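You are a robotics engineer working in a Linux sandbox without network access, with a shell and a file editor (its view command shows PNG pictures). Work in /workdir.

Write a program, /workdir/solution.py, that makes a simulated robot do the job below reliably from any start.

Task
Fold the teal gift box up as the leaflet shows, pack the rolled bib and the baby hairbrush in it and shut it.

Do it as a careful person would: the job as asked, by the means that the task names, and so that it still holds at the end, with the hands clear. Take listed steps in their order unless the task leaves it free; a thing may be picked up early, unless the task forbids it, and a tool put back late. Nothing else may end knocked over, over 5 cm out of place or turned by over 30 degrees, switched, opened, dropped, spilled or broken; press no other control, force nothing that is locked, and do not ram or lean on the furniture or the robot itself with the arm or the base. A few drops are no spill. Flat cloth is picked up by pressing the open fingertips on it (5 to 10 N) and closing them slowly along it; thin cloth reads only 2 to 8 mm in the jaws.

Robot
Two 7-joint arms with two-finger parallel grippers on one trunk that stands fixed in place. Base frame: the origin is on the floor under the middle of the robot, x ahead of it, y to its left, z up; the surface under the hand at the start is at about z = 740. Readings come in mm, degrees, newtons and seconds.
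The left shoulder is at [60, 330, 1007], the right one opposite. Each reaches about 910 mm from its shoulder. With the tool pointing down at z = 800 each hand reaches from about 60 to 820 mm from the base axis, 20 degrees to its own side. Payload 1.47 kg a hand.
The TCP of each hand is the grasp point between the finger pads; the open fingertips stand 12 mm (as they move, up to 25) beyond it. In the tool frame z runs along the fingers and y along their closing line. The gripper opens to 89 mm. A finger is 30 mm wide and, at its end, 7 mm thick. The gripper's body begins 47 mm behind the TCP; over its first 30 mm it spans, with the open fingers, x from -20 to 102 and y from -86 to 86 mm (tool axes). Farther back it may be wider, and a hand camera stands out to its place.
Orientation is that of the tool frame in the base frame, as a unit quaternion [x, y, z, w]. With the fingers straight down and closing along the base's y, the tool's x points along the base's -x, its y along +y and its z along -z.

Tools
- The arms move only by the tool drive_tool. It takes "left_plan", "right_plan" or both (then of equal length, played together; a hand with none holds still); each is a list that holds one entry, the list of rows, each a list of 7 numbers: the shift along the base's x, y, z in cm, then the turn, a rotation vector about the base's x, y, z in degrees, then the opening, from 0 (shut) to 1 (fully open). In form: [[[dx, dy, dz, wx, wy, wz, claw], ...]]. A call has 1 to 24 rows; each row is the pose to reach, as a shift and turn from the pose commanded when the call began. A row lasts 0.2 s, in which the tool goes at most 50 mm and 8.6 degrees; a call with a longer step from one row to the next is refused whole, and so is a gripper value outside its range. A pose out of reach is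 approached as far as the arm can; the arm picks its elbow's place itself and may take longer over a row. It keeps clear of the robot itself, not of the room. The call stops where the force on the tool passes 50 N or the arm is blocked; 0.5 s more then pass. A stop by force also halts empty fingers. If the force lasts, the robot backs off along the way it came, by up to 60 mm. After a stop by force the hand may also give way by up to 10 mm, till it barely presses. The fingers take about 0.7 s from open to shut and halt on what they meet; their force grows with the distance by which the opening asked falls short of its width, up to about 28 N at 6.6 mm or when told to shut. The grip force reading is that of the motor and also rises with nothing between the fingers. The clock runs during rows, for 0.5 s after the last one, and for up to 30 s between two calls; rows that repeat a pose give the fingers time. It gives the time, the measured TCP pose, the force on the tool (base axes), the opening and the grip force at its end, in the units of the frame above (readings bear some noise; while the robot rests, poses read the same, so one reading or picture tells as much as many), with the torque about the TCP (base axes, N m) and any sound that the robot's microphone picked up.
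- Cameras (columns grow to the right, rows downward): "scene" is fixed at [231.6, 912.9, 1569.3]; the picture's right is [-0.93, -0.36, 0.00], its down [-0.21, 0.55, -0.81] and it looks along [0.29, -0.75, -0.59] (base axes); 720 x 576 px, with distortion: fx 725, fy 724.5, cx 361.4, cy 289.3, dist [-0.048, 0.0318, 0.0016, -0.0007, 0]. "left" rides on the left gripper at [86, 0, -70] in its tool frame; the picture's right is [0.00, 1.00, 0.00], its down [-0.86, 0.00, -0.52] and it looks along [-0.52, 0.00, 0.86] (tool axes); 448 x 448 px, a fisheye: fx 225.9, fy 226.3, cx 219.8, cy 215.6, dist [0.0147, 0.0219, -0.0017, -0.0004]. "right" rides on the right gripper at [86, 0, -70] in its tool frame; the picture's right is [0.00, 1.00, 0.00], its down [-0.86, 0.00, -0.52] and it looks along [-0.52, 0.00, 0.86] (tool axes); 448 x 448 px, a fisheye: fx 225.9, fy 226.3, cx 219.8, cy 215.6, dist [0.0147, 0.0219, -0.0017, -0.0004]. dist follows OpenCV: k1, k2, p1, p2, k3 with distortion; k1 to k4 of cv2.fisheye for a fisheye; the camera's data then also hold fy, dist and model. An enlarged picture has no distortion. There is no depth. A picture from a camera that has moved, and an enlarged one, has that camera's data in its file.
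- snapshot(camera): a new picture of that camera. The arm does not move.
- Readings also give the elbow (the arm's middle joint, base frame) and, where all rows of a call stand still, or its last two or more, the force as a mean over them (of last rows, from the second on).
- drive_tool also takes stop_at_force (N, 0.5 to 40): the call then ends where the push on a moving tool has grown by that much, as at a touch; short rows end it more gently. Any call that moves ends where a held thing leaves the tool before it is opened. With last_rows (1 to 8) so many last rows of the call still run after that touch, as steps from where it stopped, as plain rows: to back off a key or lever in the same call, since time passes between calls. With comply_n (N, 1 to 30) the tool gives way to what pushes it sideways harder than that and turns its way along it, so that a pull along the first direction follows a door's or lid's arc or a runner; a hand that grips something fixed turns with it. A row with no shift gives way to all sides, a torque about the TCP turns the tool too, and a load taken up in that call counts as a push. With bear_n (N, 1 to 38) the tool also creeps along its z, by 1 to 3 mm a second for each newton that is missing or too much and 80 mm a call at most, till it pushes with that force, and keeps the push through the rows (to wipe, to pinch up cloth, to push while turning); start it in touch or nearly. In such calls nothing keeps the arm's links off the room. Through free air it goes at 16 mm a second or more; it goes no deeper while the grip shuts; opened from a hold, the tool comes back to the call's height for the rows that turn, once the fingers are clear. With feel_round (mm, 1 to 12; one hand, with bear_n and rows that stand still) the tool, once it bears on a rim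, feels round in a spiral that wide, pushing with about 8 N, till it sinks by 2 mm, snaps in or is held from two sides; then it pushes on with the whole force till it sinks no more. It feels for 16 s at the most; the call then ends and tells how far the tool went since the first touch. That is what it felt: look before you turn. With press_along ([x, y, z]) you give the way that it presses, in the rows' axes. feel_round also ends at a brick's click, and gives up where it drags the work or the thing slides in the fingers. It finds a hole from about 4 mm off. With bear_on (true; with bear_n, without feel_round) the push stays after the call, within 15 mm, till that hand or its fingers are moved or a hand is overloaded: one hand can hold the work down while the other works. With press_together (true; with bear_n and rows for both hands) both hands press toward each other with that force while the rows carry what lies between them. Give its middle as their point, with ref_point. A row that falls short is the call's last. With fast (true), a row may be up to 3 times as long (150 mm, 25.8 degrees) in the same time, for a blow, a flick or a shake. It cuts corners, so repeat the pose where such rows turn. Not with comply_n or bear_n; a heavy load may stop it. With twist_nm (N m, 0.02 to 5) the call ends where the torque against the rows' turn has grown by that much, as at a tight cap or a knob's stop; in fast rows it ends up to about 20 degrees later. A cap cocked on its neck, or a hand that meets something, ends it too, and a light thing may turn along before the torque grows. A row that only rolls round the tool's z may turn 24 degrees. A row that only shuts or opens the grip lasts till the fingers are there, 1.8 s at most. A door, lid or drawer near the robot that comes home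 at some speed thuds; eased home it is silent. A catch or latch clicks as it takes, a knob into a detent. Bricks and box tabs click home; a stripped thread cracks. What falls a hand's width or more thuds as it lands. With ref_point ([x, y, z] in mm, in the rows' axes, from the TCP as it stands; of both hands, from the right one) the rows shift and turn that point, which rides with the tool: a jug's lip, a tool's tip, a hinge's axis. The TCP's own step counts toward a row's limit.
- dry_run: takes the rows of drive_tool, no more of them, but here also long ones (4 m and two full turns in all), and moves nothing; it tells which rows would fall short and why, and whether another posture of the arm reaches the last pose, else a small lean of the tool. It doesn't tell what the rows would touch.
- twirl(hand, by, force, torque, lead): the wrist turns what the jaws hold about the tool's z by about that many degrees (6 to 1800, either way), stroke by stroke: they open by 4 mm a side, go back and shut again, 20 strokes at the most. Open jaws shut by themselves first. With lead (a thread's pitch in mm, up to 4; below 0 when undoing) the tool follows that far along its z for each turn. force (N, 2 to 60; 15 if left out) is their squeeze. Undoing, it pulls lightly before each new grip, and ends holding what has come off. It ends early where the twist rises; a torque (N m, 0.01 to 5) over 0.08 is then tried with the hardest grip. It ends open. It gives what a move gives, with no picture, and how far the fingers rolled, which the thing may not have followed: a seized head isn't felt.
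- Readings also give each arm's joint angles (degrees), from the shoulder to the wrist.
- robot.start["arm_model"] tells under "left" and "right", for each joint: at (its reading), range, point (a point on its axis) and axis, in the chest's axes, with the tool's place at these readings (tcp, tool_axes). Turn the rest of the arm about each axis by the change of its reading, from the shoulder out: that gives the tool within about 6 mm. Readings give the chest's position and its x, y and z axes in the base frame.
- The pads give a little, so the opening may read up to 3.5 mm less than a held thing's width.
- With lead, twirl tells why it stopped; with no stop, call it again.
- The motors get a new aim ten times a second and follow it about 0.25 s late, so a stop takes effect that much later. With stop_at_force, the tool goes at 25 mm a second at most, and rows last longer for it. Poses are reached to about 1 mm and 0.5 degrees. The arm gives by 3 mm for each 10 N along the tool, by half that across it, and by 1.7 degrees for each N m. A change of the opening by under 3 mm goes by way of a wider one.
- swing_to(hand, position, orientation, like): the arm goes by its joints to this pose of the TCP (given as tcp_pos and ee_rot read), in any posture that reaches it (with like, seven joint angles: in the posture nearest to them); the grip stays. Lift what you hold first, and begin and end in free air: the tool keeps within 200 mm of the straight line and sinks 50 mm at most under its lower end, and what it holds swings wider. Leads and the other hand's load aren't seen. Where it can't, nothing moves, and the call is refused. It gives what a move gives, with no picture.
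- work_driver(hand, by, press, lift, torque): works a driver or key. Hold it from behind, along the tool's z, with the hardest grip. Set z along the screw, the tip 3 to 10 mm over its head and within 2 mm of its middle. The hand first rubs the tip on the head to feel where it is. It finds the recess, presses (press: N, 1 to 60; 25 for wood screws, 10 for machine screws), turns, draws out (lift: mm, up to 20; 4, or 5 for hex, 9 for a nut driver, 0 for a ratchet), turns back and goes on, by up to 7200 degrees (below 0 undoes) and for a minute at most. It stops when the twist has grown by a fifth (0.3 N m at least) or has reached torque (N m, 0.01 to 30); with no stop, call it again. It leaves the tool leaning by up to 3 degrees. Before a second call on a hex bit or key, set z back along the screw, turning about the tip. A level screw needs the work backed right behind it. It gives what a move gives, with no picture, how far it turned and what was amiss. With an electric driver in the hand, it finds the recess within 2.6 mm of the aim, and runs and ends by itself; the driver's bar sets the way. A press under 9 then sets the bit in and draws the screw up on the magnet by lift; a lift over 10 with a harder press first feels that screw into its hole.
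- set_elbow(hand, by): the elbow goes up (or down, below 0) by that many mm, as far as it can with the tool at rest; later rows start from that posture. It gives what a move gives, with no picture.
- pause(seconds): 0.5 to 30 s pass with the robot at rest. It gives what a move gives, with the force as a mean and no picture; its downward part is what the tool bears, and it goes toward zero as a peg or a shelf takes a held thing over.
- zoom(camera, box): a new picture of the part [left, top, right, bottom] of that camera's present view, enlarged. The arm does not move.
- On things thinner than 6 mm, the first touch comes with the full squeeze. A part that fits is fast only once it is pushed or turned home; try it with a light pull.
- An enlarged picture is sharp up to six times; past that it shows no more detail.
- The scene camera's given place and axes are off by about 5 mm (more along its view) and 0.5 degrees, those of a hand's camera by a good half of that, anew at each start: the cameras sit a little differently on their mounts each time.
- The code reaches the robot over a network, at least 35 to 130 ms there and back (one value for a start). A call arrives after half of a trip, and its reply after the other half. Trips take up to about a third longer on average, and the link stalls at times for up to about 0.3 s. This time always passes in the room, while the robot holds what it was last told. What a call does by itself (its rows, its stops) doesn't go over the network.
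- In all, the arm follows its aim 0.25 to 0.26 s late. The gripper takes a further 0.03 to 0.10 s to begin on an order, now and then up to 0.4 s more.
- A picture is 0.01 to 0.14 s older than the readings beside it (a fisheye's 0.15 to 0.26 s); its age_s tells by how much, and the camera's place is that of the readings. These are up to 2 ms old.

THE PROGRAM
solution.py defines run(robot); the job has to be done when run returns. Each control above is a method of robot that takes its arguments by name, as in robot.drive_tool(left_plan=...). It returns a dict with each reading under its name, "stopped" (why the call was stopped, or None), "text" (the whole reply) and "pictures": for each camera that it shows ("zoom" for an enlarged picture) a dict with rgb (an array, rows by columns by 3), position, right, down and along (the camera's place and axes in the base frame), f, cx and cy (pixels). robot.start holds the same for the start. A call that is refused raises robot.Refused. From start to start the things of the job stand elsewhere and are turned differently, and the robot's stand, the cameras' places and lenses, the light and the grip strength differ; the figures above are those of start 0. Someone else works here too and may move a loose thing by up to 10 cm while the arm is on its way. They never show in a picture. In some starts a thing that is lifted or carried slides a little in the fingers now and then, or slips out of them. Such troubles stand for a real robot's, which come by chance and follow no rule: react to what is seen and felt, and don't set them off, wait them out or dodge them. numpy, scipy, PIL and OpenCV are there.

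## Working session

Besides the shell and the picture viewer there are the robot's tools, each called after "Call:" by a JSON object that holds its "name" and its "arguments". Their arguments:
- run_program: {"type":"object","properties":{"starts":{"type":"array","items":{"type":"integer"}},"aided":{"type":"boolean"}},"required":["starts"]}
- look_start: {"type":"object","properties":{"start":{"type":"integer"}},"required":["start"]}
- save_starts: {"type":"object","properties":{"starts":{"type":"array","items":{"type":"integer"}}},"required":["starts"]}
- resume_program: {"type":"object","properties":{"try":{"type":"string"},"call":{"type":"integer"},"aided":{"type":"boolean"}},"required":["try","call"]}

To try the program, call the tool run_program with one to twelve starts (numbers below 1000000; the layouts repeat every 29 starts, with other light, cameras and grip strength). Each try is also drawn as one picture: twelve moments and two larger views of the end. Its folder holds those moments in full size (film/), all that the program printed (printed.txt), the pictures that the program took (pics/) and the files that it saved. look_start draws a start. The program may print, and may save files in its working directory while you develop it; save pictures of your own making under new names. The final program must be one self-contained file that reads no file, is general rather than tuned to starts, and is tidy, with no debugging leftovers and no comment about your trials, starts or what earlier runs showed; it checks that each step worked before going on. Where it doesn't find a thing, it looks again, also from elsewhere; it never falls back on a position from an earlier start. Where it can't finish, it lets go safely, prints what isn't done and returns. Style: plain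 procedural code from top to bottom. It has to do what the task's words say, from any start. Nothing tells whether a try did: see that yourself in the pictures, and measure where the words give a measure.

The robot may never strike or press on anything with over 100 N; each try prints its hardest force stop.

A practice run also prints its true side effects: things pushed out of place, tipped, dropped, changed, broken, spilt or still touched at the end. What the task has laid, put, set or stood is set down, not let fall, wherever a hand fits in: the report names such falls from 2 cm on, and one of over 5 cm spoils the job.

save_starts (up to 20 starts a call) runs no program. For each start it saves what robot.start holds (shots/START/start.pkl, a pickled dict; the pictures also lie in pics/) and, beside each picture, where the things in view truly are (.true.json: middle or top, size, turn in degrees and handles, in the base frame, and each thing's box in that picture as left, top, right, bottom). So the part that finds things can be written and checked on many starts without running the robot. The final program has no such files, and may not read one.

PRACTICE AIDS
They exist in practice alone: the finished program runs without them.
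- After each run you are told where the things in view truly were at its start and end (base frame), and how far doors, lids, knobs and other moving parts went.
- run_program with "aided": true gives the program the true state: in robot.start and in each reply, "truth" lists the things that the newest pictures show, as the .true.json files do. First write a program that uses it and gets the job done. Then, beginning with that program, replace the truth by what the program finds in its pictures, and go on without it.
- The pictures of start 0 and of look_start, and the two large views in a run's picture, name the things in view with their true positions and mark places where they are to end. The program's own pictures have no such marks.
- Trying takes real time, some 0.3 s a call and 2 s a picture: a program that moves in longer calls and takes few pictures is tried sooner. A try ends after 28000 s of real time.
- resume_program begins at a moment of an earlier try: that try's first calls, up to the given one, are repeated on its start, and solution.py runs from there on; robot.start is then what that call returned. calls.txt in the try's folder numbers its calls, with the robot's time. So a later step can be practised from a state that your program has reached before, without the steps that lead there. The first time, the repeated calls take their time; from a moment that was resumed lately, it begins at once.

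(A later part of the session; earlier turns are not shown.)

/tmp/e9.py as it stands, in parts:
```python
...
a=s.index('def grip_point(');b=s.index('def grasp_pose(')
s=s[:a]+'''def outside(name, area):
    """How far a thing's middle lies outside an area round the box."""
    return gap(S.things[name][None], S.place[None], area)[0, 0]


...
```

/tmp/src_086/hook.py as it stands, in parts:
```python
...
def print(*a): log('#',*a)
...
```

```bash
cd /workdir; sed -n 561,1080p solution.py
```

```text
    return best_place(views, (FALLEN_LOOKS if rest else LOOKS)[name], places, vec(12, 12, 12), put)


def see_thing(name, views, near=None):
    """Note where a thing is; False if no view shows it."""
    known = S.fallen.get(name)
    for rest in (None, FLAT) if known == FLAT else (known,):
        place, score = max((find_thing(name, [view], near, rest) for view in views), key=lambda found: found[1])
        if score > (LIKELY if rest else SURE):
            S.things[name] = place
            return True
    return False


def see_fallen(name, views):
    """Views from two sides tell how a thing rests that has fallen by the box."""
    found = {rest: find_thing(name, views, S.things[name], rest) for rest in RESTS}
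    rest = max(RESTS, key=lambda rest: found[rest][1] - .04 * (rest != FLAT))
    S.fallen[name] = FLAT
    if found[rest][1] > LIKELY:
        S.fallen[name], S.things[name] = rest, found[rest][0]


def beyond_outline(view, rays, place, faces, mount=None):
    """How far rays of the camera pass outside the box's outline, in pixels."""
    eye, axes = camera(view, mount)
    eye = to_box(eye, place)
    corners = np.array([np.resize(c, (8, 3)) if len(c) == 4 else np.r_[c, c[[0] * (8 - len(c))]]
                        for c, _ in faces.values()]) - eye
    normals = np.array([normal for _, normal in faces.values()])[:, None]
    corners -= 1.5 * normals * np.sign((corners * normals).sum(2, keepdims=True))
    planes = np.cross(corners, np.roll(corners, -1, 1))
    planes = np.where(planes.any(2, keepdims=True), planes, planes[:, :1])
    planes = -unit(planes) * np.sign((planes * corners.mean(1, keepdims=True)).sum(2, keepdims=True))
    middles = unit(corners.mean(1))
    spans = np.arccos((unit(corners) * middles[:, None]).sum(2).min(1, keepdims=True))
    rays = (rays @ axes @ box_axes(place)).T
    past_corners = (np.cos(spans) - middles @ rays) / np.sin(spans)
    return np.maximum((planes @ rays).max(1), past_corners).min(0) * view.focal[0]


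def fit_box(views, loose=(), calibrate=False):
    """Refine the box's place, the angles of the loose panels and, on request, the cameras'
    mounts, so that its outline matches the pictures. Gives the number of pixels that match."""
    first = np.r_[S.place, [S.folds.get(name, 0) for name in loose], [-.5] * len(views)]
    doubt = np.r_[30, 30, 10, [6] * len(loose), [.3] * len(views)]
    if calibrate:
        first, doubt = np.r_[first, np.zeros(12)], np.r_[doubt, [3, 3, 3, .3, .3, .3] * 2]

    def unpack(p):
        mounts = dict(zip(HANDS, p[-12:].reshape(2, 6))) if calibrate else S.mounts
        return p[:3], {**S.folds, **dict(zip(loose, p[3:]))}, mounts

    def misses(p, rays):
        place, folds, mounts = unpack(p)
        faces = folded(folds)
        return [beyond_outline(view, r, place, faces, mounts[view.hand]) - bloom
                for view, r, bloom in zip(views, rays, p[3 + len(loose):])]

    p = first
    for reach in (8, 4, 2, 1.2):
        near = [view.outline[abs(miss) < reach][::2]
                for view, miss in zip(views, misses(p, [view.outline for view in views]))]
        p = least_squares(lambda q: np.r_[np.concatenate(misses(q, near)) / reach, (q - first) / doubt],
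                          p, x_scale=doubt, loss="soft_l1", max_nfev=6).x
    S.place, S.folds, S.mounts = unpack(p)
    return sum(2 * len(rays) for rays in near)


def mismatch(view, folds):
    """Counts of pixels: light ones inside the box's outline, teal ones outside it, and all inside."""
    beyond = beyond_outline(view, view.rays, S.place, folded(folds))
    return ramp(-beyond[~view.is_teal], 1, 3).sum(), ramp(beyond[view.is_teal], 0, 2).sum(), np.sum(beyond < 0)


def misfit(views, changes):
    return sum(sum(mismatch(view, {**S.folds, **changes})[:2]) for view in views)


def box_fits(views):
    return all(light < 10 + .035 * area for light, _, area in (mismatch(view, S.folds) for view in views))


def see_box(views, *moved):
    """Update the box's place and the angles of the moved panels."""
    settled = ("ear", "top", "inner") + ("side", "front") * S.locked
    loose = [name for name, angle in S.folds.items() if angle and not set(name.split()) & set(settled)]
    place, folds = S.place, dict(S.folds)
    for lost in (False, True):
        if lost:
            nearby = grid(spread(140, 20), spread(140, 20), spread(90, 10))
            S.folds = folds
            S.place = search_box(views, place + nearby, vec(20, 20, 10))
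        for name in moved:
            S.folds[name] = min(range(0, 111, 5), key=lambda angle: misfit(views, {name: angle})
                                + abs(angle - S.folds.get(name, 0)) / 10)
        if fit_box(views, sorted({*loose, *moved})) > 80 and box_fits(views):
            return
    raise Hitch("the box does not look as it should")


def search_box(views, places, step):
    looks = [(panel_points(S.folds), "teal", 1)]
    return best_place(views, looks, places, step, lambda points, at, _: placed(points, at, S.side))[0]


def find_blank(views):
    """Find the flat blank anywhere on the table and name the hands after its ends."""
    xs, ys = np.arange(200, 1000, 8), np.arange(-600, 600, 8)
    teal = sum(top_view(view, "teal", xs, ys) for view in views)
    middle = grid(xs, ys)[np.argmax(cv2.blur(np.clip(teal, -1, 1), (25, 25)))]
    places = grid(middle[0] + spread(150, 25), middle[1] + spread(200, 25), np.arange(0, 360, 10))
    S.side, S.folds = 1, {}
    S.place = search_box(views, places, vec(25, 25, 10))
    if cos(S.place[2]) < 0:
        S.side, S.place[2] = -1, S.place[2] - 180
    S.place[2] = (S.place[2] + 180) % 360 - 180
    S.F, S.L = HANDS[::-S.side]


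def find_edge(views):
    """The table's near edge as (x at y = 0, slope)."""
    ys = S.place[1] + spread(300, 10)
    lines = grid(np.arange(230, S.place[0]), spread(.1, .005))
    points = np.stack(np.broadcast_arrays(lines[:, :1] + lines[:, 1:] * ys, ys, S.table), -1)
    steps = 0
    for view in views:
        outer, inner = ({name: read_at(view, view.maps[name], points + X * by)
                         for name in ("beige", "teal", "clear")} for by in (-3, 3))
        seen = np.minimum(outer["clear"], inner["clear"]) * (np.maximum(outer["teal"], inner["teal"]) < .2)
        steps = steps + ((inner["beige"] - outer["beige"]) * (seen > .99)).sum(1)
    return lines[np.argmax(steps)]


def find_clutter(views):
    """Points of the table where two views show something else than the blank and the things."""
    xs, ys = np.arange(230, 1000, 5), np.arange(-650, 650, 5)
    points = grid(xs, ys, [S.table])
    marks = np.array([cv2.dilate(top_view(view, "contrast", xs, ys), np.ones((3, 3))) > .05 for view in views])
    plain = np.array([top_view(view, "plain", xs, ys) > .9 for view in views]) & ~marks
    marked = (marks.sum(0) >= 2) & (marks.sum(0) > plain.sum(0))
    marked |= np.all([np.maximum(top_view(view, "beige", xs, ys), top_view(view, "teal", xs, ys)) < .3
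                      for view in views], 0)
    marked = cv2.morphologyEx(marked.astype(np.uint8), cv2.MORPH_OPEN, np.ones((2, 2))) > 0
    marked[1::2] = marked[:, 1::2] = False
    points = points[marked.ravel()]
    keep = (past_edge(points) > 20) & (gap(points, S.place[None], BLANK_AREA)[0] > 20)
    for place in S.things.values():
        keep &= gap(points, place[None], THING_AREA)[0] > 25
    return points[keep]


def past_edge(points):
    """How far points of the base frame lie beyond the table's near edge."""
    return points[..., 0] - S.edge[0] - S.edge[1] * points[..., 1]


def gap(points, places, area):
    """How far the points lie outside an area of oblongs, a row for each place of that area."""
    c, s = cos(places[:, 2:]), sin(places[:, 2:])
    dx, dy = points[:, 0] - places[:, :1], points[:, 1] - places[:, 1:2]
    x, y = abs(c * dx + s * dy), (c * dy - s * dx) * S.side
    return np.min([np.maximum(x - half, np.maximum(low - y, y - high)) for half, low, high in area], 0)


# ---------------------------------------------------------------- looking over the table

def way_over(hand, target):
    """The poses on the way to target, high enough to pass over the box.
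    A wide turn of the wrist goes by way of the camera facing ahead."""
    start = S.aim[hand]
    points = to_base(np.vstack([corners for corners, _ in folded(S.folds).values()] + [panel_points(S.folds)]))
    apart = np.linalg.norm((points[:, None] - np.linspace(start.at, target.at, 20))[..., :2], axis=2)
    height = points[apart.min(1) < 110, 2].max(initial=S.table) + 36
    way = [lifted(end, max(0, height - end.at[2])) for end in (start, target)]
    if (target.turn * start.turn.inv()).magnitude() > np.radians(120):
        way.insert(1, base_pose(Z, -Z, X, target.opening)._replace(at=(way[0].at + way[1].at) / 2))
    return [reachable(hand, p) for p in way + [target]]


def travel(targets):
    """Go to poses in the air; a hand that draws back to its own side goes first."""
    def draws_back(hand):
        start, end = (p.at - p.turn.apply(Z * WRIST) for p in (S.aim[hand], targets[hand]))
        return (end - start)[1] * SIDEWAYS[hand] > 0

    first = [hand for hand in targets if draws_back(hand)]
    for hands in (first, [hand for hand in targets if hand not in first]):
        if hands:
            move({hand: way_over(hand, targets[hand]) for hand in hands}, hold=1, free=True)


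def note_things(views):
    for name in LOOKS:
        see_thing(name, views)


def search_table(name):
    """Look for a thing from several places all over the table."""
    if name in S.fallen:
        S.fallen[name] = FLAT
    for x, y, tilt in ((520, 130, 0), (470, 420, 0), (740, 450, 25), (740, 200, 25)):
        travel({hand: base_pose(vec(x, y * SIDEWAYS[hand], S.table + 240), lean(-X, tilt), X)
                for hand in HANDS})
        if see_thing(name, [look(hand) for hand in HANDS]):
            return
    raise Hitch(f"the {name} is nowhere to be seen")


def survey():
    """Find everything. Seeing the blank from opposite sides also shows how the cameras sit."""
    move({hand: S.aim[hand]._replace(at=vec(460, 250 * SIDEWAYS[hand], S.table + 290), opening=0)
          for hand in HANDS}, free=True)
    views = []
    for x, toward, tilt, roll in ((540, -X, 22, -160), (560, X, 0, 15)):
        for hand in HANDS:
            swing(hand, base_pose(vec(x, 210 * SIDEWAYS[hand], S.table + 260), lean(toward, tilt), toward),
                  [15, 15, 0, 100, 0, 80, roll])
        wait(.5)
        views += [look(hand) for hand in HANDS]
    find_blank(views)
    fit_box(views, calibrate=True)
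    if fit_box(views, calibrate=True) < 800 or not box_fits(views):
        S.mounts = {hand: np.zeros(6) for hand in HANDS}
        raise Hitch("the flat blank was not seen clearly")
    S.edge = find_edge(views)
    note_things(views)
    for name in LOOKS:
        if name not in S.things:
            search_table(name)
    S.clutter = find_clutter(views)


def overview():
    """Pictures of the whole box from both hands."""
    x, y, _ = to_base((0, 65, 0))
    travel({hand: base_pose(vec(np.clip(x, 430, 560), y + 130 * sy, S.table + 250), lean(Y * sy, 12), Y * sy)
            for hand, sy in SIDEWAYS.items()})
    return [look(hand) for hand in HANDS]


# ---------------------------------------------------------------- carrying the bib and the brush

def outside(name, area):
    """How far a thing's middle lies outside an area round the box."""
    return gap(S.things[name][None], S.place[None], area)[0, 0]


def grip_point(name):
    """Where the fingertips go by a thing, in its own frame: clear of a raised head and of the box's ears."""
    place, rest = S.things[name], S.fallen.get(name, FLAT)
    x = GRIPS[name][0] - max(0, rest[0]) / 2
    if name == "bib" and outside(name, BOX_AREA) < 0:
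        x = np.clip((S.place - place) @ vec(cos(place[2]), sin(place[2]), 0), -25, 25)
    x, _, z = underside(rest, x)
    return vec(x, 0, max(0, z - 8))


def grasp_pose(name, hand):
    """The open hand round a thing, and by how much it has to lean to reach there."""
    place, thickness = S.things[name], GRIPS[name][1]
    axis = vec(cos(place[2]), sin(place[2]), 0)
    spot = placed([grip_point(name)], place[None], 1)[0, 0]
    axis *= np.sign(axis @ (spot - shoulder(hand)))
    leans = grid(np.arange(0, 46, 3), spread(24, 3))
    for ahead, aside in sorted(leans, key=lambda a: a[0] + 2.5 * abs(a[1])):
        along = unit(-Z + axis * tan(ahead) + np.cross(Z, axis) * tan(aside))
        if reach_short(hand, spot - along * WRIST) < 0:
            tip = spot + Z * (1.5 + 15 * sin(ahead) + (thickness / 2 + 7) * abs(sin(aside)))
            return base_pose(tip, along, axis, thickness)._replace(opening=thickness + 24), ahead + abs(aside)
    raise Hitch(f"the {name} lies out of reach")


def nearer_hand(place):
    return min(HANDS, key=lambda hand: reach_short(hand, vec(*place[:2], 0)))


def hover_over(name):
    """Bring the nearer hand over a thing and look till it is right above it."""
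    for _ in range(5):
        place = S.things[name]
        hand = nearer_hand(place)
        aside = SIDEWAYS[other(hand)]
        y = aside * max(300, aside * place[1] + 320, aside * S.place[1] + 280)
        travel({other(hand): base_pose(vec(500, y, S.table + 240), lean(Y * aside, 12), Y * aside),
                hand: lifted(grasp_pose(name, hand)[0], HOVER)})
        if not see_thing(name, [look(hand)], place):
            search_table(name)
        elif np.linalg.norm((S.things[name] - place)[:2]) < 15:
            return hand
    raise Hitch(f"the {name} could not be made out")


def pick(name):
    """Take hold of a thing where it lies; gives the hand."""
    hand = hover_over(name)
    for _ in range(3):
        place = S.things[name]
        travel({hand: lifted(grasp_pose(name, hand)[0], 70)})
        if not see_thing(name, [look(hand)], place):
            raise Hitch(f"the {name} is no longer under the hand")
        if np.linalg.norm((S.things[name] - place)[:2]) < 8:
            break
    floor = 3 * (outside(name, BOX_AREA if S.locked else BLANK_AREA) < 0)
    grasp = lifted(grasp_pose(name, hand)[0], floor)
    if move({hand: [lifted(grasp, 60), grasp]}, step=15, stop_at_force=8):
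        if measured(hand).at[2] > grasp.at[2] + 5 + min(30, grip_point(name)[2]):
            raise Hitch(f"a finger met something beside the {name}")
        move({hand: lifted(measured(hand), 2)})
    around = S.aim[hand]
    move({hand: around._replace(opening=0)}, hold=3)
    if not .5 < width(hand) / GRIPS[name][1] < (2.6 if name in S.fallen else 1.4):
        move({hand: around}, hold=2)
        raise Hitch(f"the {name} is not between the fingers")
    height = floor + grip_point(name)[2] + (around.at - grasp.at)[2]
    S.held = SimpleNamespace(name=name, hand=hand, origin=S.aim[hand], height=height)
    return hand


def set_down(target):
    """Lower the held thing onto target and let go. False if something is in its way.
    A thing that is held aslant turns level in the fingers as it is pressed down."""
    hand, name = S.held.hand, S.held.name
    move({hand: way_over(hand, lifted(target, CARRY + S.held.height))}, step=35, free=True)
    if move({hand: lifted(target, -1)}, step=15, stop_at_force=16 if name in S.fallen else 6):
        if measured(hand).at[2] > target.at[2] + 20 + S.held.height / 3:
            return False
    S.held = None
    move({hand: S.aim[hand]._replace(opening=max(width(hand), GRIPS[name][1]) + 16)}, hold=3, free=True)
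    move({hand: reachable(hand, lifted(S.aim[hand], HOVER))}, hold=1, free=True)
    return True


def carry(name, goal, floor=0):
    """Move a thing to a goal (x, y, heading of its long axis either way) and look at it there."""
    hand = pick(name)
    place, grasp = S.things[name], S.held.origin
    axis = vec(cos(place[2]), sin(place[2]), 0)
    ahead = vec(cos(goal[2]), sin(goal[2]), 0) @ (vec(*goal[:2], 0) - shoulder(hand))
    change = goal[2] - place[2] + 180 * (ahead * (axis @ grasp.turn.apply(X)) < 0)
    turn = Rotation.from_rotvec(Z * change, degrees=True)
    at = vec(*goal[:2], floor - S.held.height) + turn.apply(grasp.at - vec(*place[:2], 0))
    target = Pose(at, turn * grasp.turn, 0)
    move({hand: lifted(grasp, 12)}, step=6)
    move({hand: lifted(grasp, CARRY)}, step=20)
    if width(hand) < .5 * GRIPS[name][1]:
        raise Hitch(f"the {name} slipped out")
    if not set_down(target):
        raise Hitch(f"the {name} met something on its way down")
    S.things[name] = vec(*goal[:2], place[2] + change)
    if name in S.fallen:
        S.fallen[name] = FLAT
    if not see_thing(name, [look(hand)], S.things[name]):
        S.fallen[name] = FLAT
        raise Hitch(f"the {name} is not where it was put")


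def free_spot(name, box_places):
    """A clear place near the thing, in easy reach and away from the box at all these places."""
    start = S.things[name]
    spots = grid(np.arange(300, 740, 20), start[1] + spread(300, 20), [0, -45, 45])
    outlines = placed(rim(72, 45, 0, squareness=.3), spots, 1)
    points = outlines.reshape(-1, 3)
    room = np.minimum(gap(points, box_places, WORK_AREA).min(0), past_edge(points))
    for place in [place for thing, place in S.things.items() if thing != name]:
        room = np.minimum(room, gap(points, place[None], THING_AREA)[0])
    room = np.minimum(room.reshape(len(spots), -1).min(1),
                      gap(S.clutter, spots, THING_AREA).min(1, initial=99) - 15)
    far = reach_short(nearer_hand(start), spots) + 20
    cost = (np.linalg.norm(spots[:, :2] - start[:2], axis=1) + abs(spots[:, 2]) / 3
            + 3 * np.maximum(0, 20 - room) + 1000 * ((room < 0) | (far > 0)))
    if cost.min() > 1000:
        raise Hitch(f"there is no free spot for the {name}")
    return spots[np.argmin(cost)]


def bring_near(name):
    """Move a thing that only a leaning hand reaches to where an upright one can take it."""
    if grasp_pose(name, nearer_hand(S.things[name]))[1] > 15:
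        carry(name, free_spot(name, S.place[None]))


# ---------------------------------------------------------------- a place to work

def way_to(places):
    """The places that the blank passes when it is slid to these."""
    return [S.place + (places - S.place) * t for t in (.25, .5, .75, 1)]


def in_the_way(points, places):
    """How deep points lie in the blank's way to each place, or in the fingers' way there."""
    gaps = [gap(points, passed, BLANK_AREA) for passed in way_to(places)[:-1]] + [gap(points, places, WORK_AREA)]
    return np.maximum(0, 6 - np.min(gaps, 0).min(1, initial=99))


def awkwardness(places, margin):
    """By how many mm each place fails to suit the folding, with a margin for error."""
    wrists = {S.F: [(172, -93, 0), (135, -213, 0), (0, -205, 0), (0, 85, 0)],
              S.L: [(135, 213, 0), (160, 308, 0), (0, 435, 0), (0, 10, 0)]}
    faults = [reach_short(hand, placed(spots, places, S.side)) for hand, spots in wrists.items()]
    lifted_edges = past_edge(placed([(-149.5, -6, 0), (-137, 215, 0)], places, S.side))
    faults.append(np.minimum(lifted_edges + 8, 16 - lifted_edges))
    faults.append(-past_edge(placed([(-80, -130, 0), (-80, 270, 0)], places, S.side)))
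    faults.append(2 * abs(places[:, 2:]) - 32)
    return np.maximum(0, np.hstack(faults) + margin).sum(1)


def choose_place():
    """Where to fold the box, and the things that have to make way for it."""
    places = np.r_[S.place[None], grid(np.arange(400, 640, 6), spread(230, 10), spread(12, 4))]
    stays = np.arange(len(places)) == 0
    cost = (30 * awkwardness(places, np.where(stays, 0, 7)[:, None]) + 3 * abs(places[:, 2])
            + np.maximum(0, 460 - places[:, 0]) + 80 * ~stays
            + np.linalg.norm((places - S.place) * (1, 1, 3), axis=1) / 2)
    best = np.argsort(cost)[:1500]
    places, cost = places[best], cost[best]
    near = gap(S.clutter, places[::50], WORK_AREA).min(0) < 100
    cost += 25 * in_the_way(S.clutter[near], places)
    blocking = {name: in_the_way(placed(rim(68, 23, 0, squareness=.3), place[None], 1)[0], places)
                + in_the_way(placed(rim(74, 29, 0, squareness=.3), place[None], 1)[0], places) * ~stays[best]
                for name, place in S.things.items()}
    choice = np.argmin(cost + 150 * sum(depth > 0 for depth in blocking.values()))
    return places[choice], [name for name, depth in blocking.items() if depth[choice] > 0]


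def slide_blank(goal, push=12):
    """Slide the flat blank to goal under a fingertip of each hand."""
    count = int(np.linalg.norm((goal - S.place) * (1, 1, 5)) / 6) + 3
    way = S.place + (goal - S.place) * np.linspace(0, 1, count)[:, None]
    spots = {}
    for hand, end, ys in ((S.F, -158, (-100, -30)), (S.L, 285, (225, 160, 100))):
        options = np.r_[[(0, end, 3)], grid([0, 65, -65], ys, [3])]
        faults = np.maximum(20 - past_edge(placed(options, way, S.side)),
                            reach_short(hand, placed(options + 93 * outward(hand), way, S.side))).max(0)
        merit = abs(options[:, 1]) - abs(options[:, 0]) / 3 - 50 * np.maximum(0, faults)
        spots[hand] = options[np.argmax(merit)]

    def touching(hand):
        return finger(spots[hand], outward(hand), 20)

    travel({hand: lifted(touching(hand), 80) for hand in HANDS})
    see_box([look(hand) for hand in HANDS])
    if np.linalg.norm(S.place - way[0]) > 10:
        return
    move({hand: lifted(touching(hand), 5) for hand in HANDS}, free=True)
    move({hand: [touching(hand), loaded(hand, touching(hand), Z * push)] for hand in HANDS}, step=5)
    paths = {hand: [] for hand in HANDS}
    for place in way[1:]:
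        before = {hand: touching(hand).at for hand in HANDS}
        S.place = place
        for hand in HANDS:
            heading = unit(touching(hand).at - before[hand] + 1e-6) @ box_axes(place)
            paths[hand].append(loaded(hand, touching(hand), push * (Z - .37 * heading)))
    move({hand: paths[hand] + [loaded(hand, touching(hand), Z * push)] for hand in HANDS})
    move({hand: [touching(hand), lifted(touching(hand), 70)] for hand in HANDS}, free=True)


def arrange():
    """Bring the blank to where both hands can work all round it."""
    for _ in range(7):
        views = overview()
        see_box(views)
        note_things(views)
        goal, blocking = choose_place()
        if blocking:
            carry(blocking[0], free_spot(blocking[0], np.vstack([S.place] + way_to(goal))))
        elif np.allclose(goal, S.place):
            for name in LOOKS:
                bring_near(name)
            S.bench = goal
            return
        else:
            slide_blank(goal)
    raise Hitch("the blank does not stay in a good place")


# ---------------------------------------------------------------- pinning the card

def lookout(hand, y):
    """The pose from which a hand looks down on the box while the other one works at y."""
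    return pose(vec(0, y, 220) + outward(hand) * 75, lean(outward(hand), 12), outward(hand))


def inspect(*moved):
    """Look at the pinned box with the free hand."""
    hand = other(S.pin.hand)
    travel({hand: lookout(hand, S.pin.point[1])})
    see_box([look(hand)], *moved)


def pinning(load=(0, 0, 0)):
    return loaded(S.pin.hand, S.pin.pose, vec(*load) + Z * S.pin.push)


def unpin():
    if S.pin:
        hand, target, S.pin = S.pin.hand, S.pin.pose, None
        move({hand: [target, lifted(target, 80)]}, step=20, free=True)


def pin(hand, point, push=25):
    """Press the card onto the table at a point, unless that hand does so already."""
    if S.pin and (S.pin.hand, S.pin.point) == (hand, point):
        return
    unpin()
    S.pin = SimpleNamespace(hand=hand, point=point, push=push, pose=None)
    travel({other(hand): lookout(other(hand), point[1]),
            hand: lifted(finger(point, outward(hand)), 110 - point[2])})
    inspect()
    if np.linalg.norm(S.place - S.bench) > 30 and (S.locked or "wall top" not in S.folds):
        S.pin = None
        if S.locked:
            turn_box(0)
        else:
            arrange()
        return pin(hand, point, push)
    target = finger(point, outward(hand))
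    move({hand: [lifted(target, 70 - point[2] / 2), lifted(target, 5)]}, free=True)
    S.pin.pose = target
    move({hand: [target, pinning()]}, step=6, hold=1)
```

```bash
cd /workdir; sed -n 1081,1582p solution.py
```

```text
    inspect()
    if np.linalg.norm(finger(point, outward(hand)).at - S.pin.pose.at) > 8 or force(hand)[2] < push / 2:
        raise Hitch("the finger does not pin the card where it should")


# ---------------------------------------------------------------- folding

def edge_at(angle, length):
    """Where a panel's lower outer corner is, out from its hinge and above the table."""
    return vec(length * cos(angle) + 1.5 * sin(angle), 1.5 + length * sin(angle) - 1.5 * cos(angle))


def lift_edge(hand, at, out, length, torque, end, springy=16, push=16, rise=0):
    """Start a flat panel's fold: a finger pushes on its cut edge toward the hinge and climbs,
    so that friction takes the edge along. at(out, up) gives the finger's pose. The wall on
    which the panel hangs may rise with it by an angle."""
    holder, touch, trim = S.pin.hand, length + 6, 0

    def leaning(n):
        return {hand: loaded(hand, at(touch - trim, 0), Z * 2 + out * n), holder: pinning(-out * n * .7)}

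    move({hand: [at(touch + 9, 90), at(touch + 9, 3)]}, free=True)
    for _ in range(3):
        move({hand: [at(touch + 7, 1), at(touch + 6, 0), loaded(hand, at(touch + 5, 0), Z * 2),
                     loaded(hand, at(touch + 2, 0), Z * 2 + out), leaning(2)[hand]], holder: pinning()})
        move(leaning(push * .6), step=2, hold=2)
        trim += np.clip((push * .6 - force(hand) @ out) / 1.4, -4, 4)
        move(leaning(push), step=2, hold=2)
        reached = 0
        for angles in ([0, 1, 2, 4, 6, 9, 12, 16, 20, 25, 30], np.linspace(30, end, 7)[1:]):
            paths = {hand: [], holder: []}
            for angle in angles:
                wall = np.interp(angle, [24, 42], [0, rise])
                effort = push * (1 - wall / 33)
                slant = wall + angle - np.degrees(np.arcsin(torque * min(1, angle / springy) / effort / length))
                load = effort * (out * cos(slant) + Z * sin(slant))
                u, z = edge_at(wall + angle, length) + 53 * vec(cos(wall) - 1, sin(wall)) - (0, .6 * wall)
                paths[hand].append(loaded(hand, at(u + 6 - trim - sin(angle), z), load))
                paths[holder].append(pinning(-out * (load @ out) * .7))
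            move(paths, hold=2)
            if force(hand) @ unit(load) < 4:
                break
            reached = angles[-1]
        move({hand: [at(touch - trim + 8, z - 5), at(touch - trim + 16, 4)], holder: pinning()},
             step=15, free=True)
        if reached:
            return


def fold_panel(name, y, length, torque, end, dwell, enough):
    """Crease a panel that lies flat by bending it to end, so that it springs back to enough."""
    hand, out = other(S.pin.hand), PANELS[name].outward
    hinge = vec(PANELS[name].hinge[0], y, 0)

    def at(u, z):
        if name == "flap":
            return pose(hinge + out * (u + 9) + Z * z, -Z, out)
        return finger(hinge + out * u + Z * z, outward(hand), 20)

    def pushing(angle):
        u, z = edge_at(angle, np.interp(angle, [80, 110], [length, length - 11]))
        load = out / max(z, 18) if angle < 60 else (out * sin(angle) - Z * cos(angle)) / np.hypot(u, z)
        return loaded(hand, at(u + np.interp(angle, [60, 85], [12, 6]),
                               max(3, z - np.interp(angle, [60, 85, 110], [15, 11, 0]))), load * torque)

    if S.folds.get(name, 0) < 14:
        lift_edge(hand, at, out, length, torque, 48)
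    else:
        move({hand: [at(length + 22, 90), at(length + 22, 4)]}, free=True)
    move({hand: [pushing(15)] * 3 + [pushing(angle) for angle in (22, 30, 37, 44, 52, 60)]}, hold=2)
    move({hand: [pushing(angle) for angle in (*range(70, end - 5, 10), end - 4, end)]}, hold=2)
    wait(dwell)
    clear = max(24, edge_at(end * .45, length)[0] + 14)
    move({hand: [pushing(angle) for angle in range(end - 20, min(90, end - 45), -15)]
          + [at(clear, 47), at(clear, 100)]}, free=True)
    S.folds[name] = end * CREASE_KEEPS
    inspect(name)
    if S.folds[name] < enough:
        raise Hitch(f"the {name} stays at only {S.folds[name]:.0f} degrees")


def fold_side(sx):
    pin(S.L, (0, 6, 3))
    fold_panel(END[sx] + " side", -6, 53, 170, 148, 7, 70)


def fold_wing(sx):
    pin(S.F, (0, 200, 3), 22)
    fold_panel(END[sx] + " wing", 215, 45, 150, 162, 3, 80)


def fold_flap():
    """The flap is creased only lightly: its spring against the front wall keeps the lid shut."""
    pin(S.F, (0, 200, 3), 22)
    fold_panel("flap", 272.5, 45, 200, 102, 3, 42)


def sweep_ear(hand, sx, start, end, dwell):
    """Turn an ear of a standing side inward with a finger, from the angle start to end."""
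    out = outward(hand)

    def at(angle, clearance=0, up=0):
        along, behind = out * cos(angle) - X * sx * sin(angle), out * sin(angle) + X * sx * cos(angle)
        radius = np.interp(angle, [20, 45, 90, 145], [49, 44, 41, 36])
        half_finger = max(15 * abs(behind[1]) + 6 * abs(behind[0]), 7 * abs(behind[1]) + 13 * abs(behind[0]))
        return finger(X * sx * 98 + out * 73.4 + along * radius + behind * (1.5 + half_finger + clearance)
                      + Z * (up + np.interp(angle, [-20, 45, 90], [4, 10, 12])), out, 20)

    move({hand: [at(start, 14, 70), at(start, 14)]}, free=True)
    angles = (-20, -10, 0, 10, 20, 30, 45, 60, 75, 90, 105, 120, 135, 148, (148 + end) / 2, end)
    move({hand: [at(angle) for angle in angles if angle >= start]}, hold=1)
    wait(dwell)
    move({hand: [at(angle) for angle in (150, 130, 110, 90, 70)] + [at(65, up=70)]}, free=True)


def fold_ear(sx, wall):
    hand = S.F if wall == "front" else S.L
    name = f"{END[sx]} {wall} ear"
    pin(other(hand), (0, 6 if wall == "front" else -6, 3))
    sweep_ear(hand, sx, -20, 148, 2)
    S.folds[name] = 80
    inspect(name)
    if S.folds[name] < 45 or S.folds[END[sx] + " side"] < 68:
        raise Hitch(f"the {name} still stands out")
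    S.folds[name] = 80


def curl_inner_wall():
    """Crease the top of the front wall while that still lies flat; standing, it has no room for it.
    Of the two hinges there, the inner one takes the crease if the wall rises a little with them."""
    pin(S.L, (0, 35, 3))
    hand, torque = S.F, 225

    def at(u, z):
        return pose((0, -85.5 - u, z), -Z, -Y)

    def chain(wall, top, length=50):
        bend = wall + top - min(top / 2, 20)
        return (53 * vec(cos(wall), sin(wall)) + 7 * vec(cos(bend), sin(bend)) + edge_at(wall + top, length))

    def on_edge(wall, top):
        u, z = chain(wall, top)
        return loaded(hand, at(u + 6, max(2, z - 14)), -Y * torque / max(z, 35) * min(1, top / 30))

    def on_face(wall, top):
        u, z = chain(wall, top, 36)
        return loaded(hand, at(u + 6, z), -(Y * sin(wall + top) + Z * cos(wall + top)) * torque / 43)

    if S.folds.get("wall top", 0) < 12:
        lift_edge(hand, lambda u, z: at(u + 56.5, z), -Y, 53.5, torque, 54, 28, 14, 13)
    else:
        move({hand: [at(132, 90), at(132, 4)]}, free=True)
    move({hand: [on_edge(0, 12), on_edge(2, 22), on_edge(6, 32), on_edge(10, 42)], S.L: pinning(Y * 3)},
         step=6, hold=1)
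    move({hand: [on_edge(10, 55), on_edge(10, 68), on_face(10, 80)]}, step=6, hold=1)
    move({hand: [on_face(8, 95), on_face(5, 110), on_face(0, 125)], S.L: pinning()}, step=6, hold=1)
    move({hand: [on_face(0, top) for top in (140, 155, 165)]}, step=6, hold=1)
    wait(6)
    move({hand: [on_face(0, top) for top in (145, 125, 105, 85)] + [at(85, 50), at(85, 95)]}, free=True)
    S.folds.update({"wall top": 160 * CREASE_KEEPS, "inner wall": 6})
    inspect("wall top")
    if S.folds["wall top"] < 66:
        raise Hitch("the inner wall does not stand up")


def straighten_side(sx):
    def at(x, z):
        return pose((sx * (x + 15), -50, z), -Z, X)

    move({S.F: [pose((0, -120, 100), -Z, X), at(118, 90), at(118, 38), at(104, 38)]}, free=True)
    move({S.F: at(96.5, 38)}, step=3, hold=2)
    move({S.F: [at(118, 38), at(118, 90)]}, free=True)


def astride(y, z, opening, tilt):
    """The open front hand with its outer fingertip at y, z."""
    return pose(vec(0, y, z) + opening / 2 * vec(0, cos(tilt), sin(tilt)), lean(-Y, tilt), X, opening)


def stand_front_up():
    """Lift the front wall by the inner wall, then push it upright with the outer finger."""
    def holding(angle, opening, up=0):
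        along = lean(Y, angle / 2)
        return pose(vec(0, -76.5 - 53 * cos(angle), 1.5 + 53 * sin(angle)) - along * (32 + up), along, X, opening)

    def pushing(angle, opening=88):
        tilt = np.interp(angle, [20, 60], [15, 30])
        radius, drop = np.interp(angle, [15, 60], [53, 42]), np.interp(angle, [15, 60], [11, 0])
        y = -76.5 - radius * cos(angle) - 1.5 * sin(angle) + drop * tan(tilt) / 2
        return loaded(S.F, astride(y, 1.5 + radius * sin(angle) - drop, opening, tilt),
                      -4 * (Y * sin(angle) + Z * cos(angle)))

    travel({S.F: pose((0, -130, 170), -Z, X)})
    start = min(55, S.folds.get("front wall", 0) - 15)
    if start < 10:
        for sx in END:
            straighten_side(sx)
        move({S.F: [holding(0, 50, 50), holding(0, 50)]})
        move({S.F: holding(0, 0)}, hold=4)
        move({S.F: [holding(angle, 0) for angle in (4, 10, 18, 26, 34, 40)]}, hold=3)
        move({S.F: [holding(30, 0), holding(20, 0)]})
        move({S.F: astride(-155, 40, 88, 5)}, step=8)
        move({S.F: astride(-138, 4, 88, 15)}, step=10)
    else:
        move({S.F: [lifted(pushing(start), 70), pushing(start)]}, step=20)
    move({S.F: [pushing(angle) for angle in (15, 22, 30, 38, 46, 54, 62, 68, 74) if angle > start]},
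         step=8, hold=1)
    move({S.F: [pushing(78, opening) for opening in (75, 60, 48)]}, step=8, hold=2)


def roll_inner_wall():
    """Turn the inner wall down with the inner finger and pinch it flat; True if that worked.
    Its tabs scrape over the floor, so the hand pulls as well, and rocks to ease the friction."""
    for stage in ((-85, 36, 46, 25), (-84, 32, 44, 21), (-83, 27, 42, 16), (-81, 21, 37, 9), (-80, 14, 31, 0)):
        move({S.F: loaded(S.F, astride(*stage), Z * 4)}, step=4, turn_step=3, hold=1)
        if np.linalg.norm(force(S.F)) > 30:
            return False
    move({S.F: astride(-82, 6, 30, -2)}, step=4, hold=1)
    move({S.F: S.aim[S.F]._replace(opening=0)}, hold=3)
    for tilt in (-2, 7) * 5:
        pinch = astride(-78, 6, max(9, width(S.F) - 4), tilt)._replace(opening=0)
        move({S.F: loaded(S.F, pinch, Y * 18 - Z * 3), S.L: pinning(Z * 6 - Y * 12)},
             step=5, turn_step=3, hold=2)
        if width(S.F) < 12:
            break
    move({S.F: astride(-78, 6, width(S.F), 0)._replace(opening=0), S.L: pinning()}, step=5, hold=2)
    return width(S.F) < 12


def lock_front():
    """Stand the front wall up and roll the inner wall over the ears till its tabs click into the slots."""
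    pin(S.L, (0, 35, 3))
    move({S.L: pinning()}, hold=1, bear_n=S.pin.push - 2, bear_on=True, press_along=[0, 0, -1])
    stand_front_up()
    flat = roll_inner_wall()
    move({S.F: lifted(S.aim[S.F], 2)._replace(opening=45)}, hold=2)
    move({S.F: lifted(S.aim[S.F], 75)}, free=True)
    if flat and S.clicks < 2:
        seat = finger((0, -75, 56), -Y, 0)
        travel({S.F: lifted(seat, 25)})
        move({S.F: [seat, loaded(S.F, seat, Z * 15)]}, step=5, hold=3)
        move({S.F: [seat, lifted(seat, 25)]}, step=15, free=True)
    S.folds.update({"front wall": 90, "wall top": 85, "inner wall": 95 if flat else 40})
    inspect("front wall")
    if not (flat and S.clicks and S.folds["front wall"] > 62):
        raise Hitch("the tabs did not click into their slots")
    S.folds.update({name: 89.5 for name in S.folds if "side" in name or "front" in name})
    S.locked = True


# ---------------------------------------------------------------- packing and shutting

def packed(name):
    """Whether a thing lies flat in the box, clear of where the wings and the flap come down."""
    half_length, half_width = {"bib": (65, 23), "brush": (67, 18)}[name]
    outline = to_box(placed(rim(half_length, half_width, 0, squareness=.5), S.things[name][None], 1)[0])
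    return underside(S.fallen.get(name, FLAT), 0)[2] < 20 and np.all(abs(outline[:, :2] - (0, 2)) < (85, 56))


def turn_box(angle, shift=(0, 0)):
    """Take the box by its front wall and turn it on the table. With the leaning lid toward
    the robot, the things go in low over the sides instead of high over the lid."""
    def gripping(opening, up=0):
        return pose((0, -73, 34 + up), -Z, X, opening)

    goal = S.bench + (*shift, angle * S.side)
    unpin()
    see_box(overview())
    travel({S.L: base_pose(vec(500, goal[1] + 280 * S.side, S.table + 240), -Z, Y * S.side),
            S.F: gripping(32, 45)})
    if move({S.F: gripping(32)}, step=15, stop_at_force=6):
        raise Hitch("a finger came down on the box")
    move({S.F: gripping(0)}, hold=3)
    if not 5 < width(S.F) < 16:
        raise Hitch("the front wall is not between the fingers")
    way = []
    for place in np.linspace(S.place, goal, 20)[1:]:
        S.place = place
        way.append(gripping(0))
    move({S.F: way}, hold=1)
    move({S.F: gripping(32)}, hold=2)
    move({S.F: gripping(32, 45)}, free=True)
    see_box(overview())
    if np.linalg.norm(S.place - goal) > 15:
        raise Hitch("the box did not follow the hand")


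def pack(name, y):
    def look_round():
        views = overview()
        see_box(views)
        if name in S.fallen:
            see_fallen(name, views)

    look_round()
    hover_over(name)
    if S.failures > 1 and packed(name):
        return
    if S.fallen.get(name) == FLAT and 0 < outside(name, BOX_AREA) < 60:
        away = (S.place - S.bench)[:2] + 70 * unit((S.place - S.things[name])[:2])
        turn_box(90, np.clip(away, (-40, -75), (25, 75)))   # makes room for the fingers
    bring_near(name)
    carry(name, vec(*to_base((0, y, 0))[:2], S.place[2]), 3)
    look_round()
    if not packed(name):
        raise Hitch(f"the {name} does not lie well in the box")


def brace_front():
    """Lay the finger's slanting end on the front wall's outer edge: it holds the box down and back."""
    pin(S.F, (0, -78, 50), 18)


def pushing_lid(angle, deeper=0):
    """A finger on the lid's outside, with the lid at this angle from upright."""
    tilt, radius = np.interp(angle, [30, 66], [25, 0]), np.interp(angle, [0, 40], [95, 52])
    normal, lid = Y * cos(angle) + Z * sin(angle), Z * cos(angle) - Y * sin(angle)
    if angle >= 0:
        spot = vec(0, 76.5, 54.5) + lid * radius
    elif angle >= -25:
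        spot = vec(0, 76.5, 1.5) + lid * np.interp(angle, [-25, 0], [174, 53 + radius])
    else:
        spot = vec(0, 76.5, 1.5) + lid * 196 + lean(Y, tilt) * 22
    tip = spot + normal * (1.5 - deeper) + (Y * cos(tilt) - Z * sin(tilt)) * 15
    return loaded(S.L, pose(tip, lean(Y, tilt), Y), normal * 200 / radius * (angle > 0))


def push_lid(*angles, step):
    move({S.L: [pushing_lid(angle) for angle in angles]}, step=step, hold=1)
    if np.linalg.norm(force(S.L)) > 20:
        raise Hitch("the lid is jammed")


def stand_lid_up():
    """Get behind the leaning lid and push it upright, and the back wall with it."""
    angles = [angle for angle in range(-80, 1, 10) if angle > S.folds["back wall"] - 112]
    behind = pushing_lid(angles[0])
    travel({S.L: behind._replace(at=behind.at + box_axes(S.place) @ Y * 35)})
    push_lid(*angles, step=20)


def haul_lid():
    """Lift the lid off the table by a wing, which creases the back wall's foot."""
    def holding(angle, opening, up=0):
        along = lean(Y, 22 - .7 * angle)
        lid, inward = Y * cos(angle) + Z * sin(angle), Z * cos(angle) - Y * sin(angle)
        return pose(vec(-91, 76.5, 1.5) + lid * 140 + inward * 20 - along * up, along, Y, opening)

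    move({S.L: [holding(0, 45, 80), holding(0, 45)]})
    move({S.L: holding(0, 0)}, hold=4)
    if width(S.L) < 1.5:
        raise Hitch("the wing is not between the fingers")
    move({S.L: [holding(angle, 0) for angle in np.linspace(0, 62, 12)[1:]]}, hold=2)
    wait(4)
    move({S.L: holding(62, 45)}, hold=2)
    move({S.L: [holding(62, 45, 50), finger((0, 250, 230), Y)]}, free=True)
    S.folds["back wall"] = 18
    see_box([look(S.L)], "back wall")
    if S.folds["back wall"] < 9:
        raise Hitch("the lid fell back onto the table")


def raise_back():
    """Turn the back ears well in and fold the back wall up against them. Let go, it leans back."""
    brace_front()
    if S.folds.get("back wall", 0) < 9:
        for sx in END:
            sweep_ear(S.L, sx, 60, 164, 3)
            S.folds[END[sx] + " back ear"] = 95
        haul_lid()
    stand_lid_up()
    wait(3)
    move({S.L: [pushing_lid(angle) for angle in range(-10, -61, -10)]
          + [finger((0, 320, 80), Y), finger((0, 300, 230), Y)]}, step=25, free=True)
    S.folds["back wall"] = 38
    inspect("back wall", "lid")
    if S.folds["back wall"] < 22:
        raise Hitch("the back wall has not taken its crease")


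def lid_gap():
    """Look by how many degrees the lid falls short of being shut."""
    def cost(state):
        return misfit(views, state) - (state["back wall"] + state["lid"]) / 4

    unpin()
    views = overview()
    states = [{"back wall": wall, "lid": lid, "flap": np.interp(wall + lid, [145, 155, 180], [60, 112, 88])}
              for wall in (*range(30, 81, 10), 89) for lid in (*range(0, 81, 10), 85, 91)]
    S.folds.update(min(states, key=cost))
    fit_box(views, ["back wall", "lid", "flap"])
    S.folds.update(min(states, key=cost))
    return 180 - S.folds["back wall"] - S.folds["lid"]


def tuck_lid():
    """One hand pushes the lid over while the other backs the box and tucks the flap in."""
    def tucking(y, z, tilt=15):
        return pose(vec(0, y, z) - (Y * cos(tilt) + Z * sin(tilt)) * 15, lean(-Y, tilt), -Y)

    brace_front()
    stand_lid_up()
    push_lid(10, 20, 30, 40, 48, step=20)
    brace, S.pin = S.pin.pose, None
    move({S.F: [brace, lifted(brace, 3), tucking(-96, 52, 25)]}, step=8, hold=1)
    move({S.F: [tucking(-94, 42, 25), tucking(-79, 35, 25)]}, step=5)
    push_lid(53, 58, 62, 66, step=8)
    move({S.F: [tucking(-105, 60, 20), tucking(-102, 76)]}, step=20)
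    for y, z in ((-90, 73), (-82, 70), (-74, 68), (-64, 67)):
        move({S.F: loaded(S.F, tucking(y, z), -Y * 3)}, step=4, hold=1)
    for angle, y in ((70, -64), (74, -64), (78, -64), (81, -66), (84, -69)):
        move({S.F: loaded(S.F, tucking(y, 67), -Y * 3)})
        push_lid(angle, step=2)
    move({S.F: [tucking(-110, 75), tucking(-105, 40, 25), tucking(-79, 35, 25)]}, step=12)


def shut_lid():
    if lid_gap() > 25:
        tuck_lid()
    else:
        see_box([look(hand) for hand in HANDS])
        travel({S.L: lifted(pushing_lid(66), 25)})
    push_lid(84, 87, 90, step=2)
    move({S.L: lifted(S.aim[S.L], -np.clip(1.5 * (fingertip(S.L)[2] - 55.5), 0, 6))}, step=2)
    wait(5)
    move({S.L: [pushing_lid(90, -6), pushing_lid(90, -60)]}, step=8, free=True)
    wait(3)
    if lid_gap() > 7:
        raise Hitch("the lid stands open")


# ---------------------------------------------------------------- the job

def back_off():
    """Put down what is held, let go of the card and lift both hands clear."""
    if S.pin and pins(S.pin.hand) and force(S.pin.hand)[2] > 8:
        move({S.pin.hand: S.pin.pose}, step=8)
    S.pin = None
    slipped = S.held and width(S.held.hand) < .5 * GRIPS[S.held.name][1] and S.held.hand
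    if slipped:
        S.things[S.held.name][:2], S.fallen[S.held.name] = measured(slipped).at[:2], FLAT
        S.held = None
    if S.held:
        hand, origin = S.held.hand, S.held.origin
        move({hand: lifted(S.aim[hand], origin.at[2] + CARRY - S.aim[hand].at[2])})
        set_down(origin)
    for hand in HANDS:
        if S.aim[hand].opening < width(hand) - 1.5:
            move({hand: measured(hand)._replace(opening=width(hand) + 16)}, hold=3)
    for hand in sorted(HANDS, key=lambda hand: -measured(hand).at[2]):
        up = lifted(measured(hand), max(0, S.table + 250 - measured(hand).at[2]))
        aside = np.clip(200 - up.at[1] * SIDEWAYS[hand], 0, 90) * SIDEWAYS[hand]
        move({hand: [reachable(hand, p) for p in (up, up._replace(at=up.at + Y * aside))]}, step=25, free=True)
    if slipped:
        note_things([look(slipped)])


def attempt(what, step, arguments):
    for S.failures in range(6):
        try:
            step(*arguments)
            return True
        except (Hitch, S.robot.Refused) as hitch:
            print(f"Could not {what}: {hitch}")
        for _ in range(3):
            try:
                back_off()
                break
            except (Hitch, S.robot.Refused) as hitch:
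                print(f"While backing off: {hitch}")
    return False


STEPS = [
    ("find the blank, the bib and the hairbrush", survey),
    ("bring the blank and the things within reach", arrange),
    ("fold the far side up", fold_side, 1),
    ("fold the near side up", fold_side, -1),
    ("turn the far front ear in", fold_ear, 1, "front"),
    ("turn the near front ear in", fold_ear, -1, "front"),
    ("turn the far back ear in", fold_ear, 1, "back"),
    ("turn the near back ear in", fold_ear, -1, "back"),
    ("crease the top of the front wall", curl_inner_wall),
    ("fold the front wall up and lock it", lock_front),
    ("fold the lid's flap", fold_flap),
    ("fold the lid's far wing", fold_wing, 1),
    ("fold the lid's near wing", fold_wing, -1),
    ("fold the back wall up", raise_back),
    ("turn the lid out of the way", turn_box, 90),
    ("pack the bib", pack, "bib", 28),
    ("pack the hairbrush", pack, "brush", -26),
    ("turn the box back", turn_box, 0),
    ("shut the lid", shut_lid)]


def run(robot):
    begin(robot)
    for number, (what, step, *arguments) in enumerate(STEPS):
        if not attempt(what, step, arguments):
            print("Not done: " + "; ".join(entry[0] for entry in STEPS[number:]))
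            return
    print("The box is folded, packed and shut.")
```

```bash
cd /workdir; ls tmp | grep -i -E "leaf|lf" ; ls pics | head; ls runs | head -8; ls runs/00[1-3]*/pics | head -40; cat start0/pics/*.true.json 2>/dev/null | head -c 600; grep -o -i '"name": *"[^"]*"' shots/0/pics/*scene*.true.json | sort | uniq
```

```text
003_start5
004_start8
005_start0
006_start0
007_start0
008_start0
009_start0
010_start0
000_left.json
000_left.png
000_right.json
000_right.png
000_scene.json
000_scene.png
001_zoom.json
001_zoom.png
002_zoom.json
002_zoom.png
003_zoom.json
003_zoom.png
004_zoom.json
004_zoom.png
005_zoom.json
005_zoom.png
006_zoom.json
006_zoom.png
007_zoom.json
007_zoom.png
008_zoom.json
008_zoom.png
"name": "baby hairbrush"
"name": "rolled bib"
"name": "teal gift box back wall"
"name": "teal gift box front wall"
"name": "teal gift box inner wall"
"name": "teal gift box inside"
"name": "teal gift box left back ear"
"name": "teal gift box left front ear"
"name": "teal gift box left lid wing"
"name": "teal gift box left side"
"name": "teal gift box lid flap"
"name": "teal gift box lid"
"name": "teal gift box right front ear"
"name": "teal gift box wall top"
"name": "teal gift box"
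"name": "thumb nut"
```

```bash
cd /workdir; python3 - <<'E'
import glob
from PIL import Image,ImageDraw
fs=sorted(glob.glob('pics/*zoom.png'))+sorted(glob.glob('runs/003_start5/pics/*zoom.png'))+sorted(glob.glob('runs/004_start8/pics/*zoom.png'))
print(len(fs)); 
W=Image.new('RGB',(6*200,((len(fs)+5)//6)*170))
for i,f in enumerate(fs):
    m=Image.open(f).convert('RGB'); m.thumbnail((200,170)); ImageDraw.Draw(m).text((2,2),f.replace('runs/','').replace('pics/',''),fill=(255,0,0)); W.paste(m,(200*(i%6),170*(i//6)))
W.save('tmp/a.png')
E
```

```text
13
```

View /workdir/tmp/a.png

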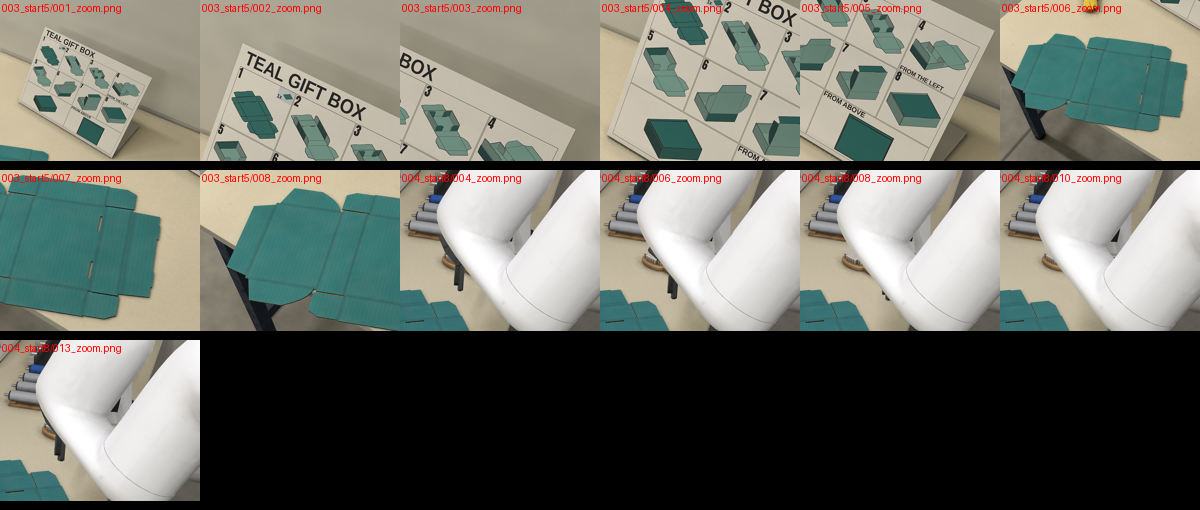

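```bash
cd /workdir; python3 - <<'E'
from PIL import Image
a=[Image.open(f'runs/003_start5/pics/00{i}_zoom.png').convert('RGB') for i in (4,5)]
W=Image.new('RGB',(sum(m.width for m in a),a[0].height))
x=0
for m in a: W.paste(m,(x,0)); x+=m.width
W.save('tmp/a.png'); print(W.size)
E
```

```text
(1440, 579)
```

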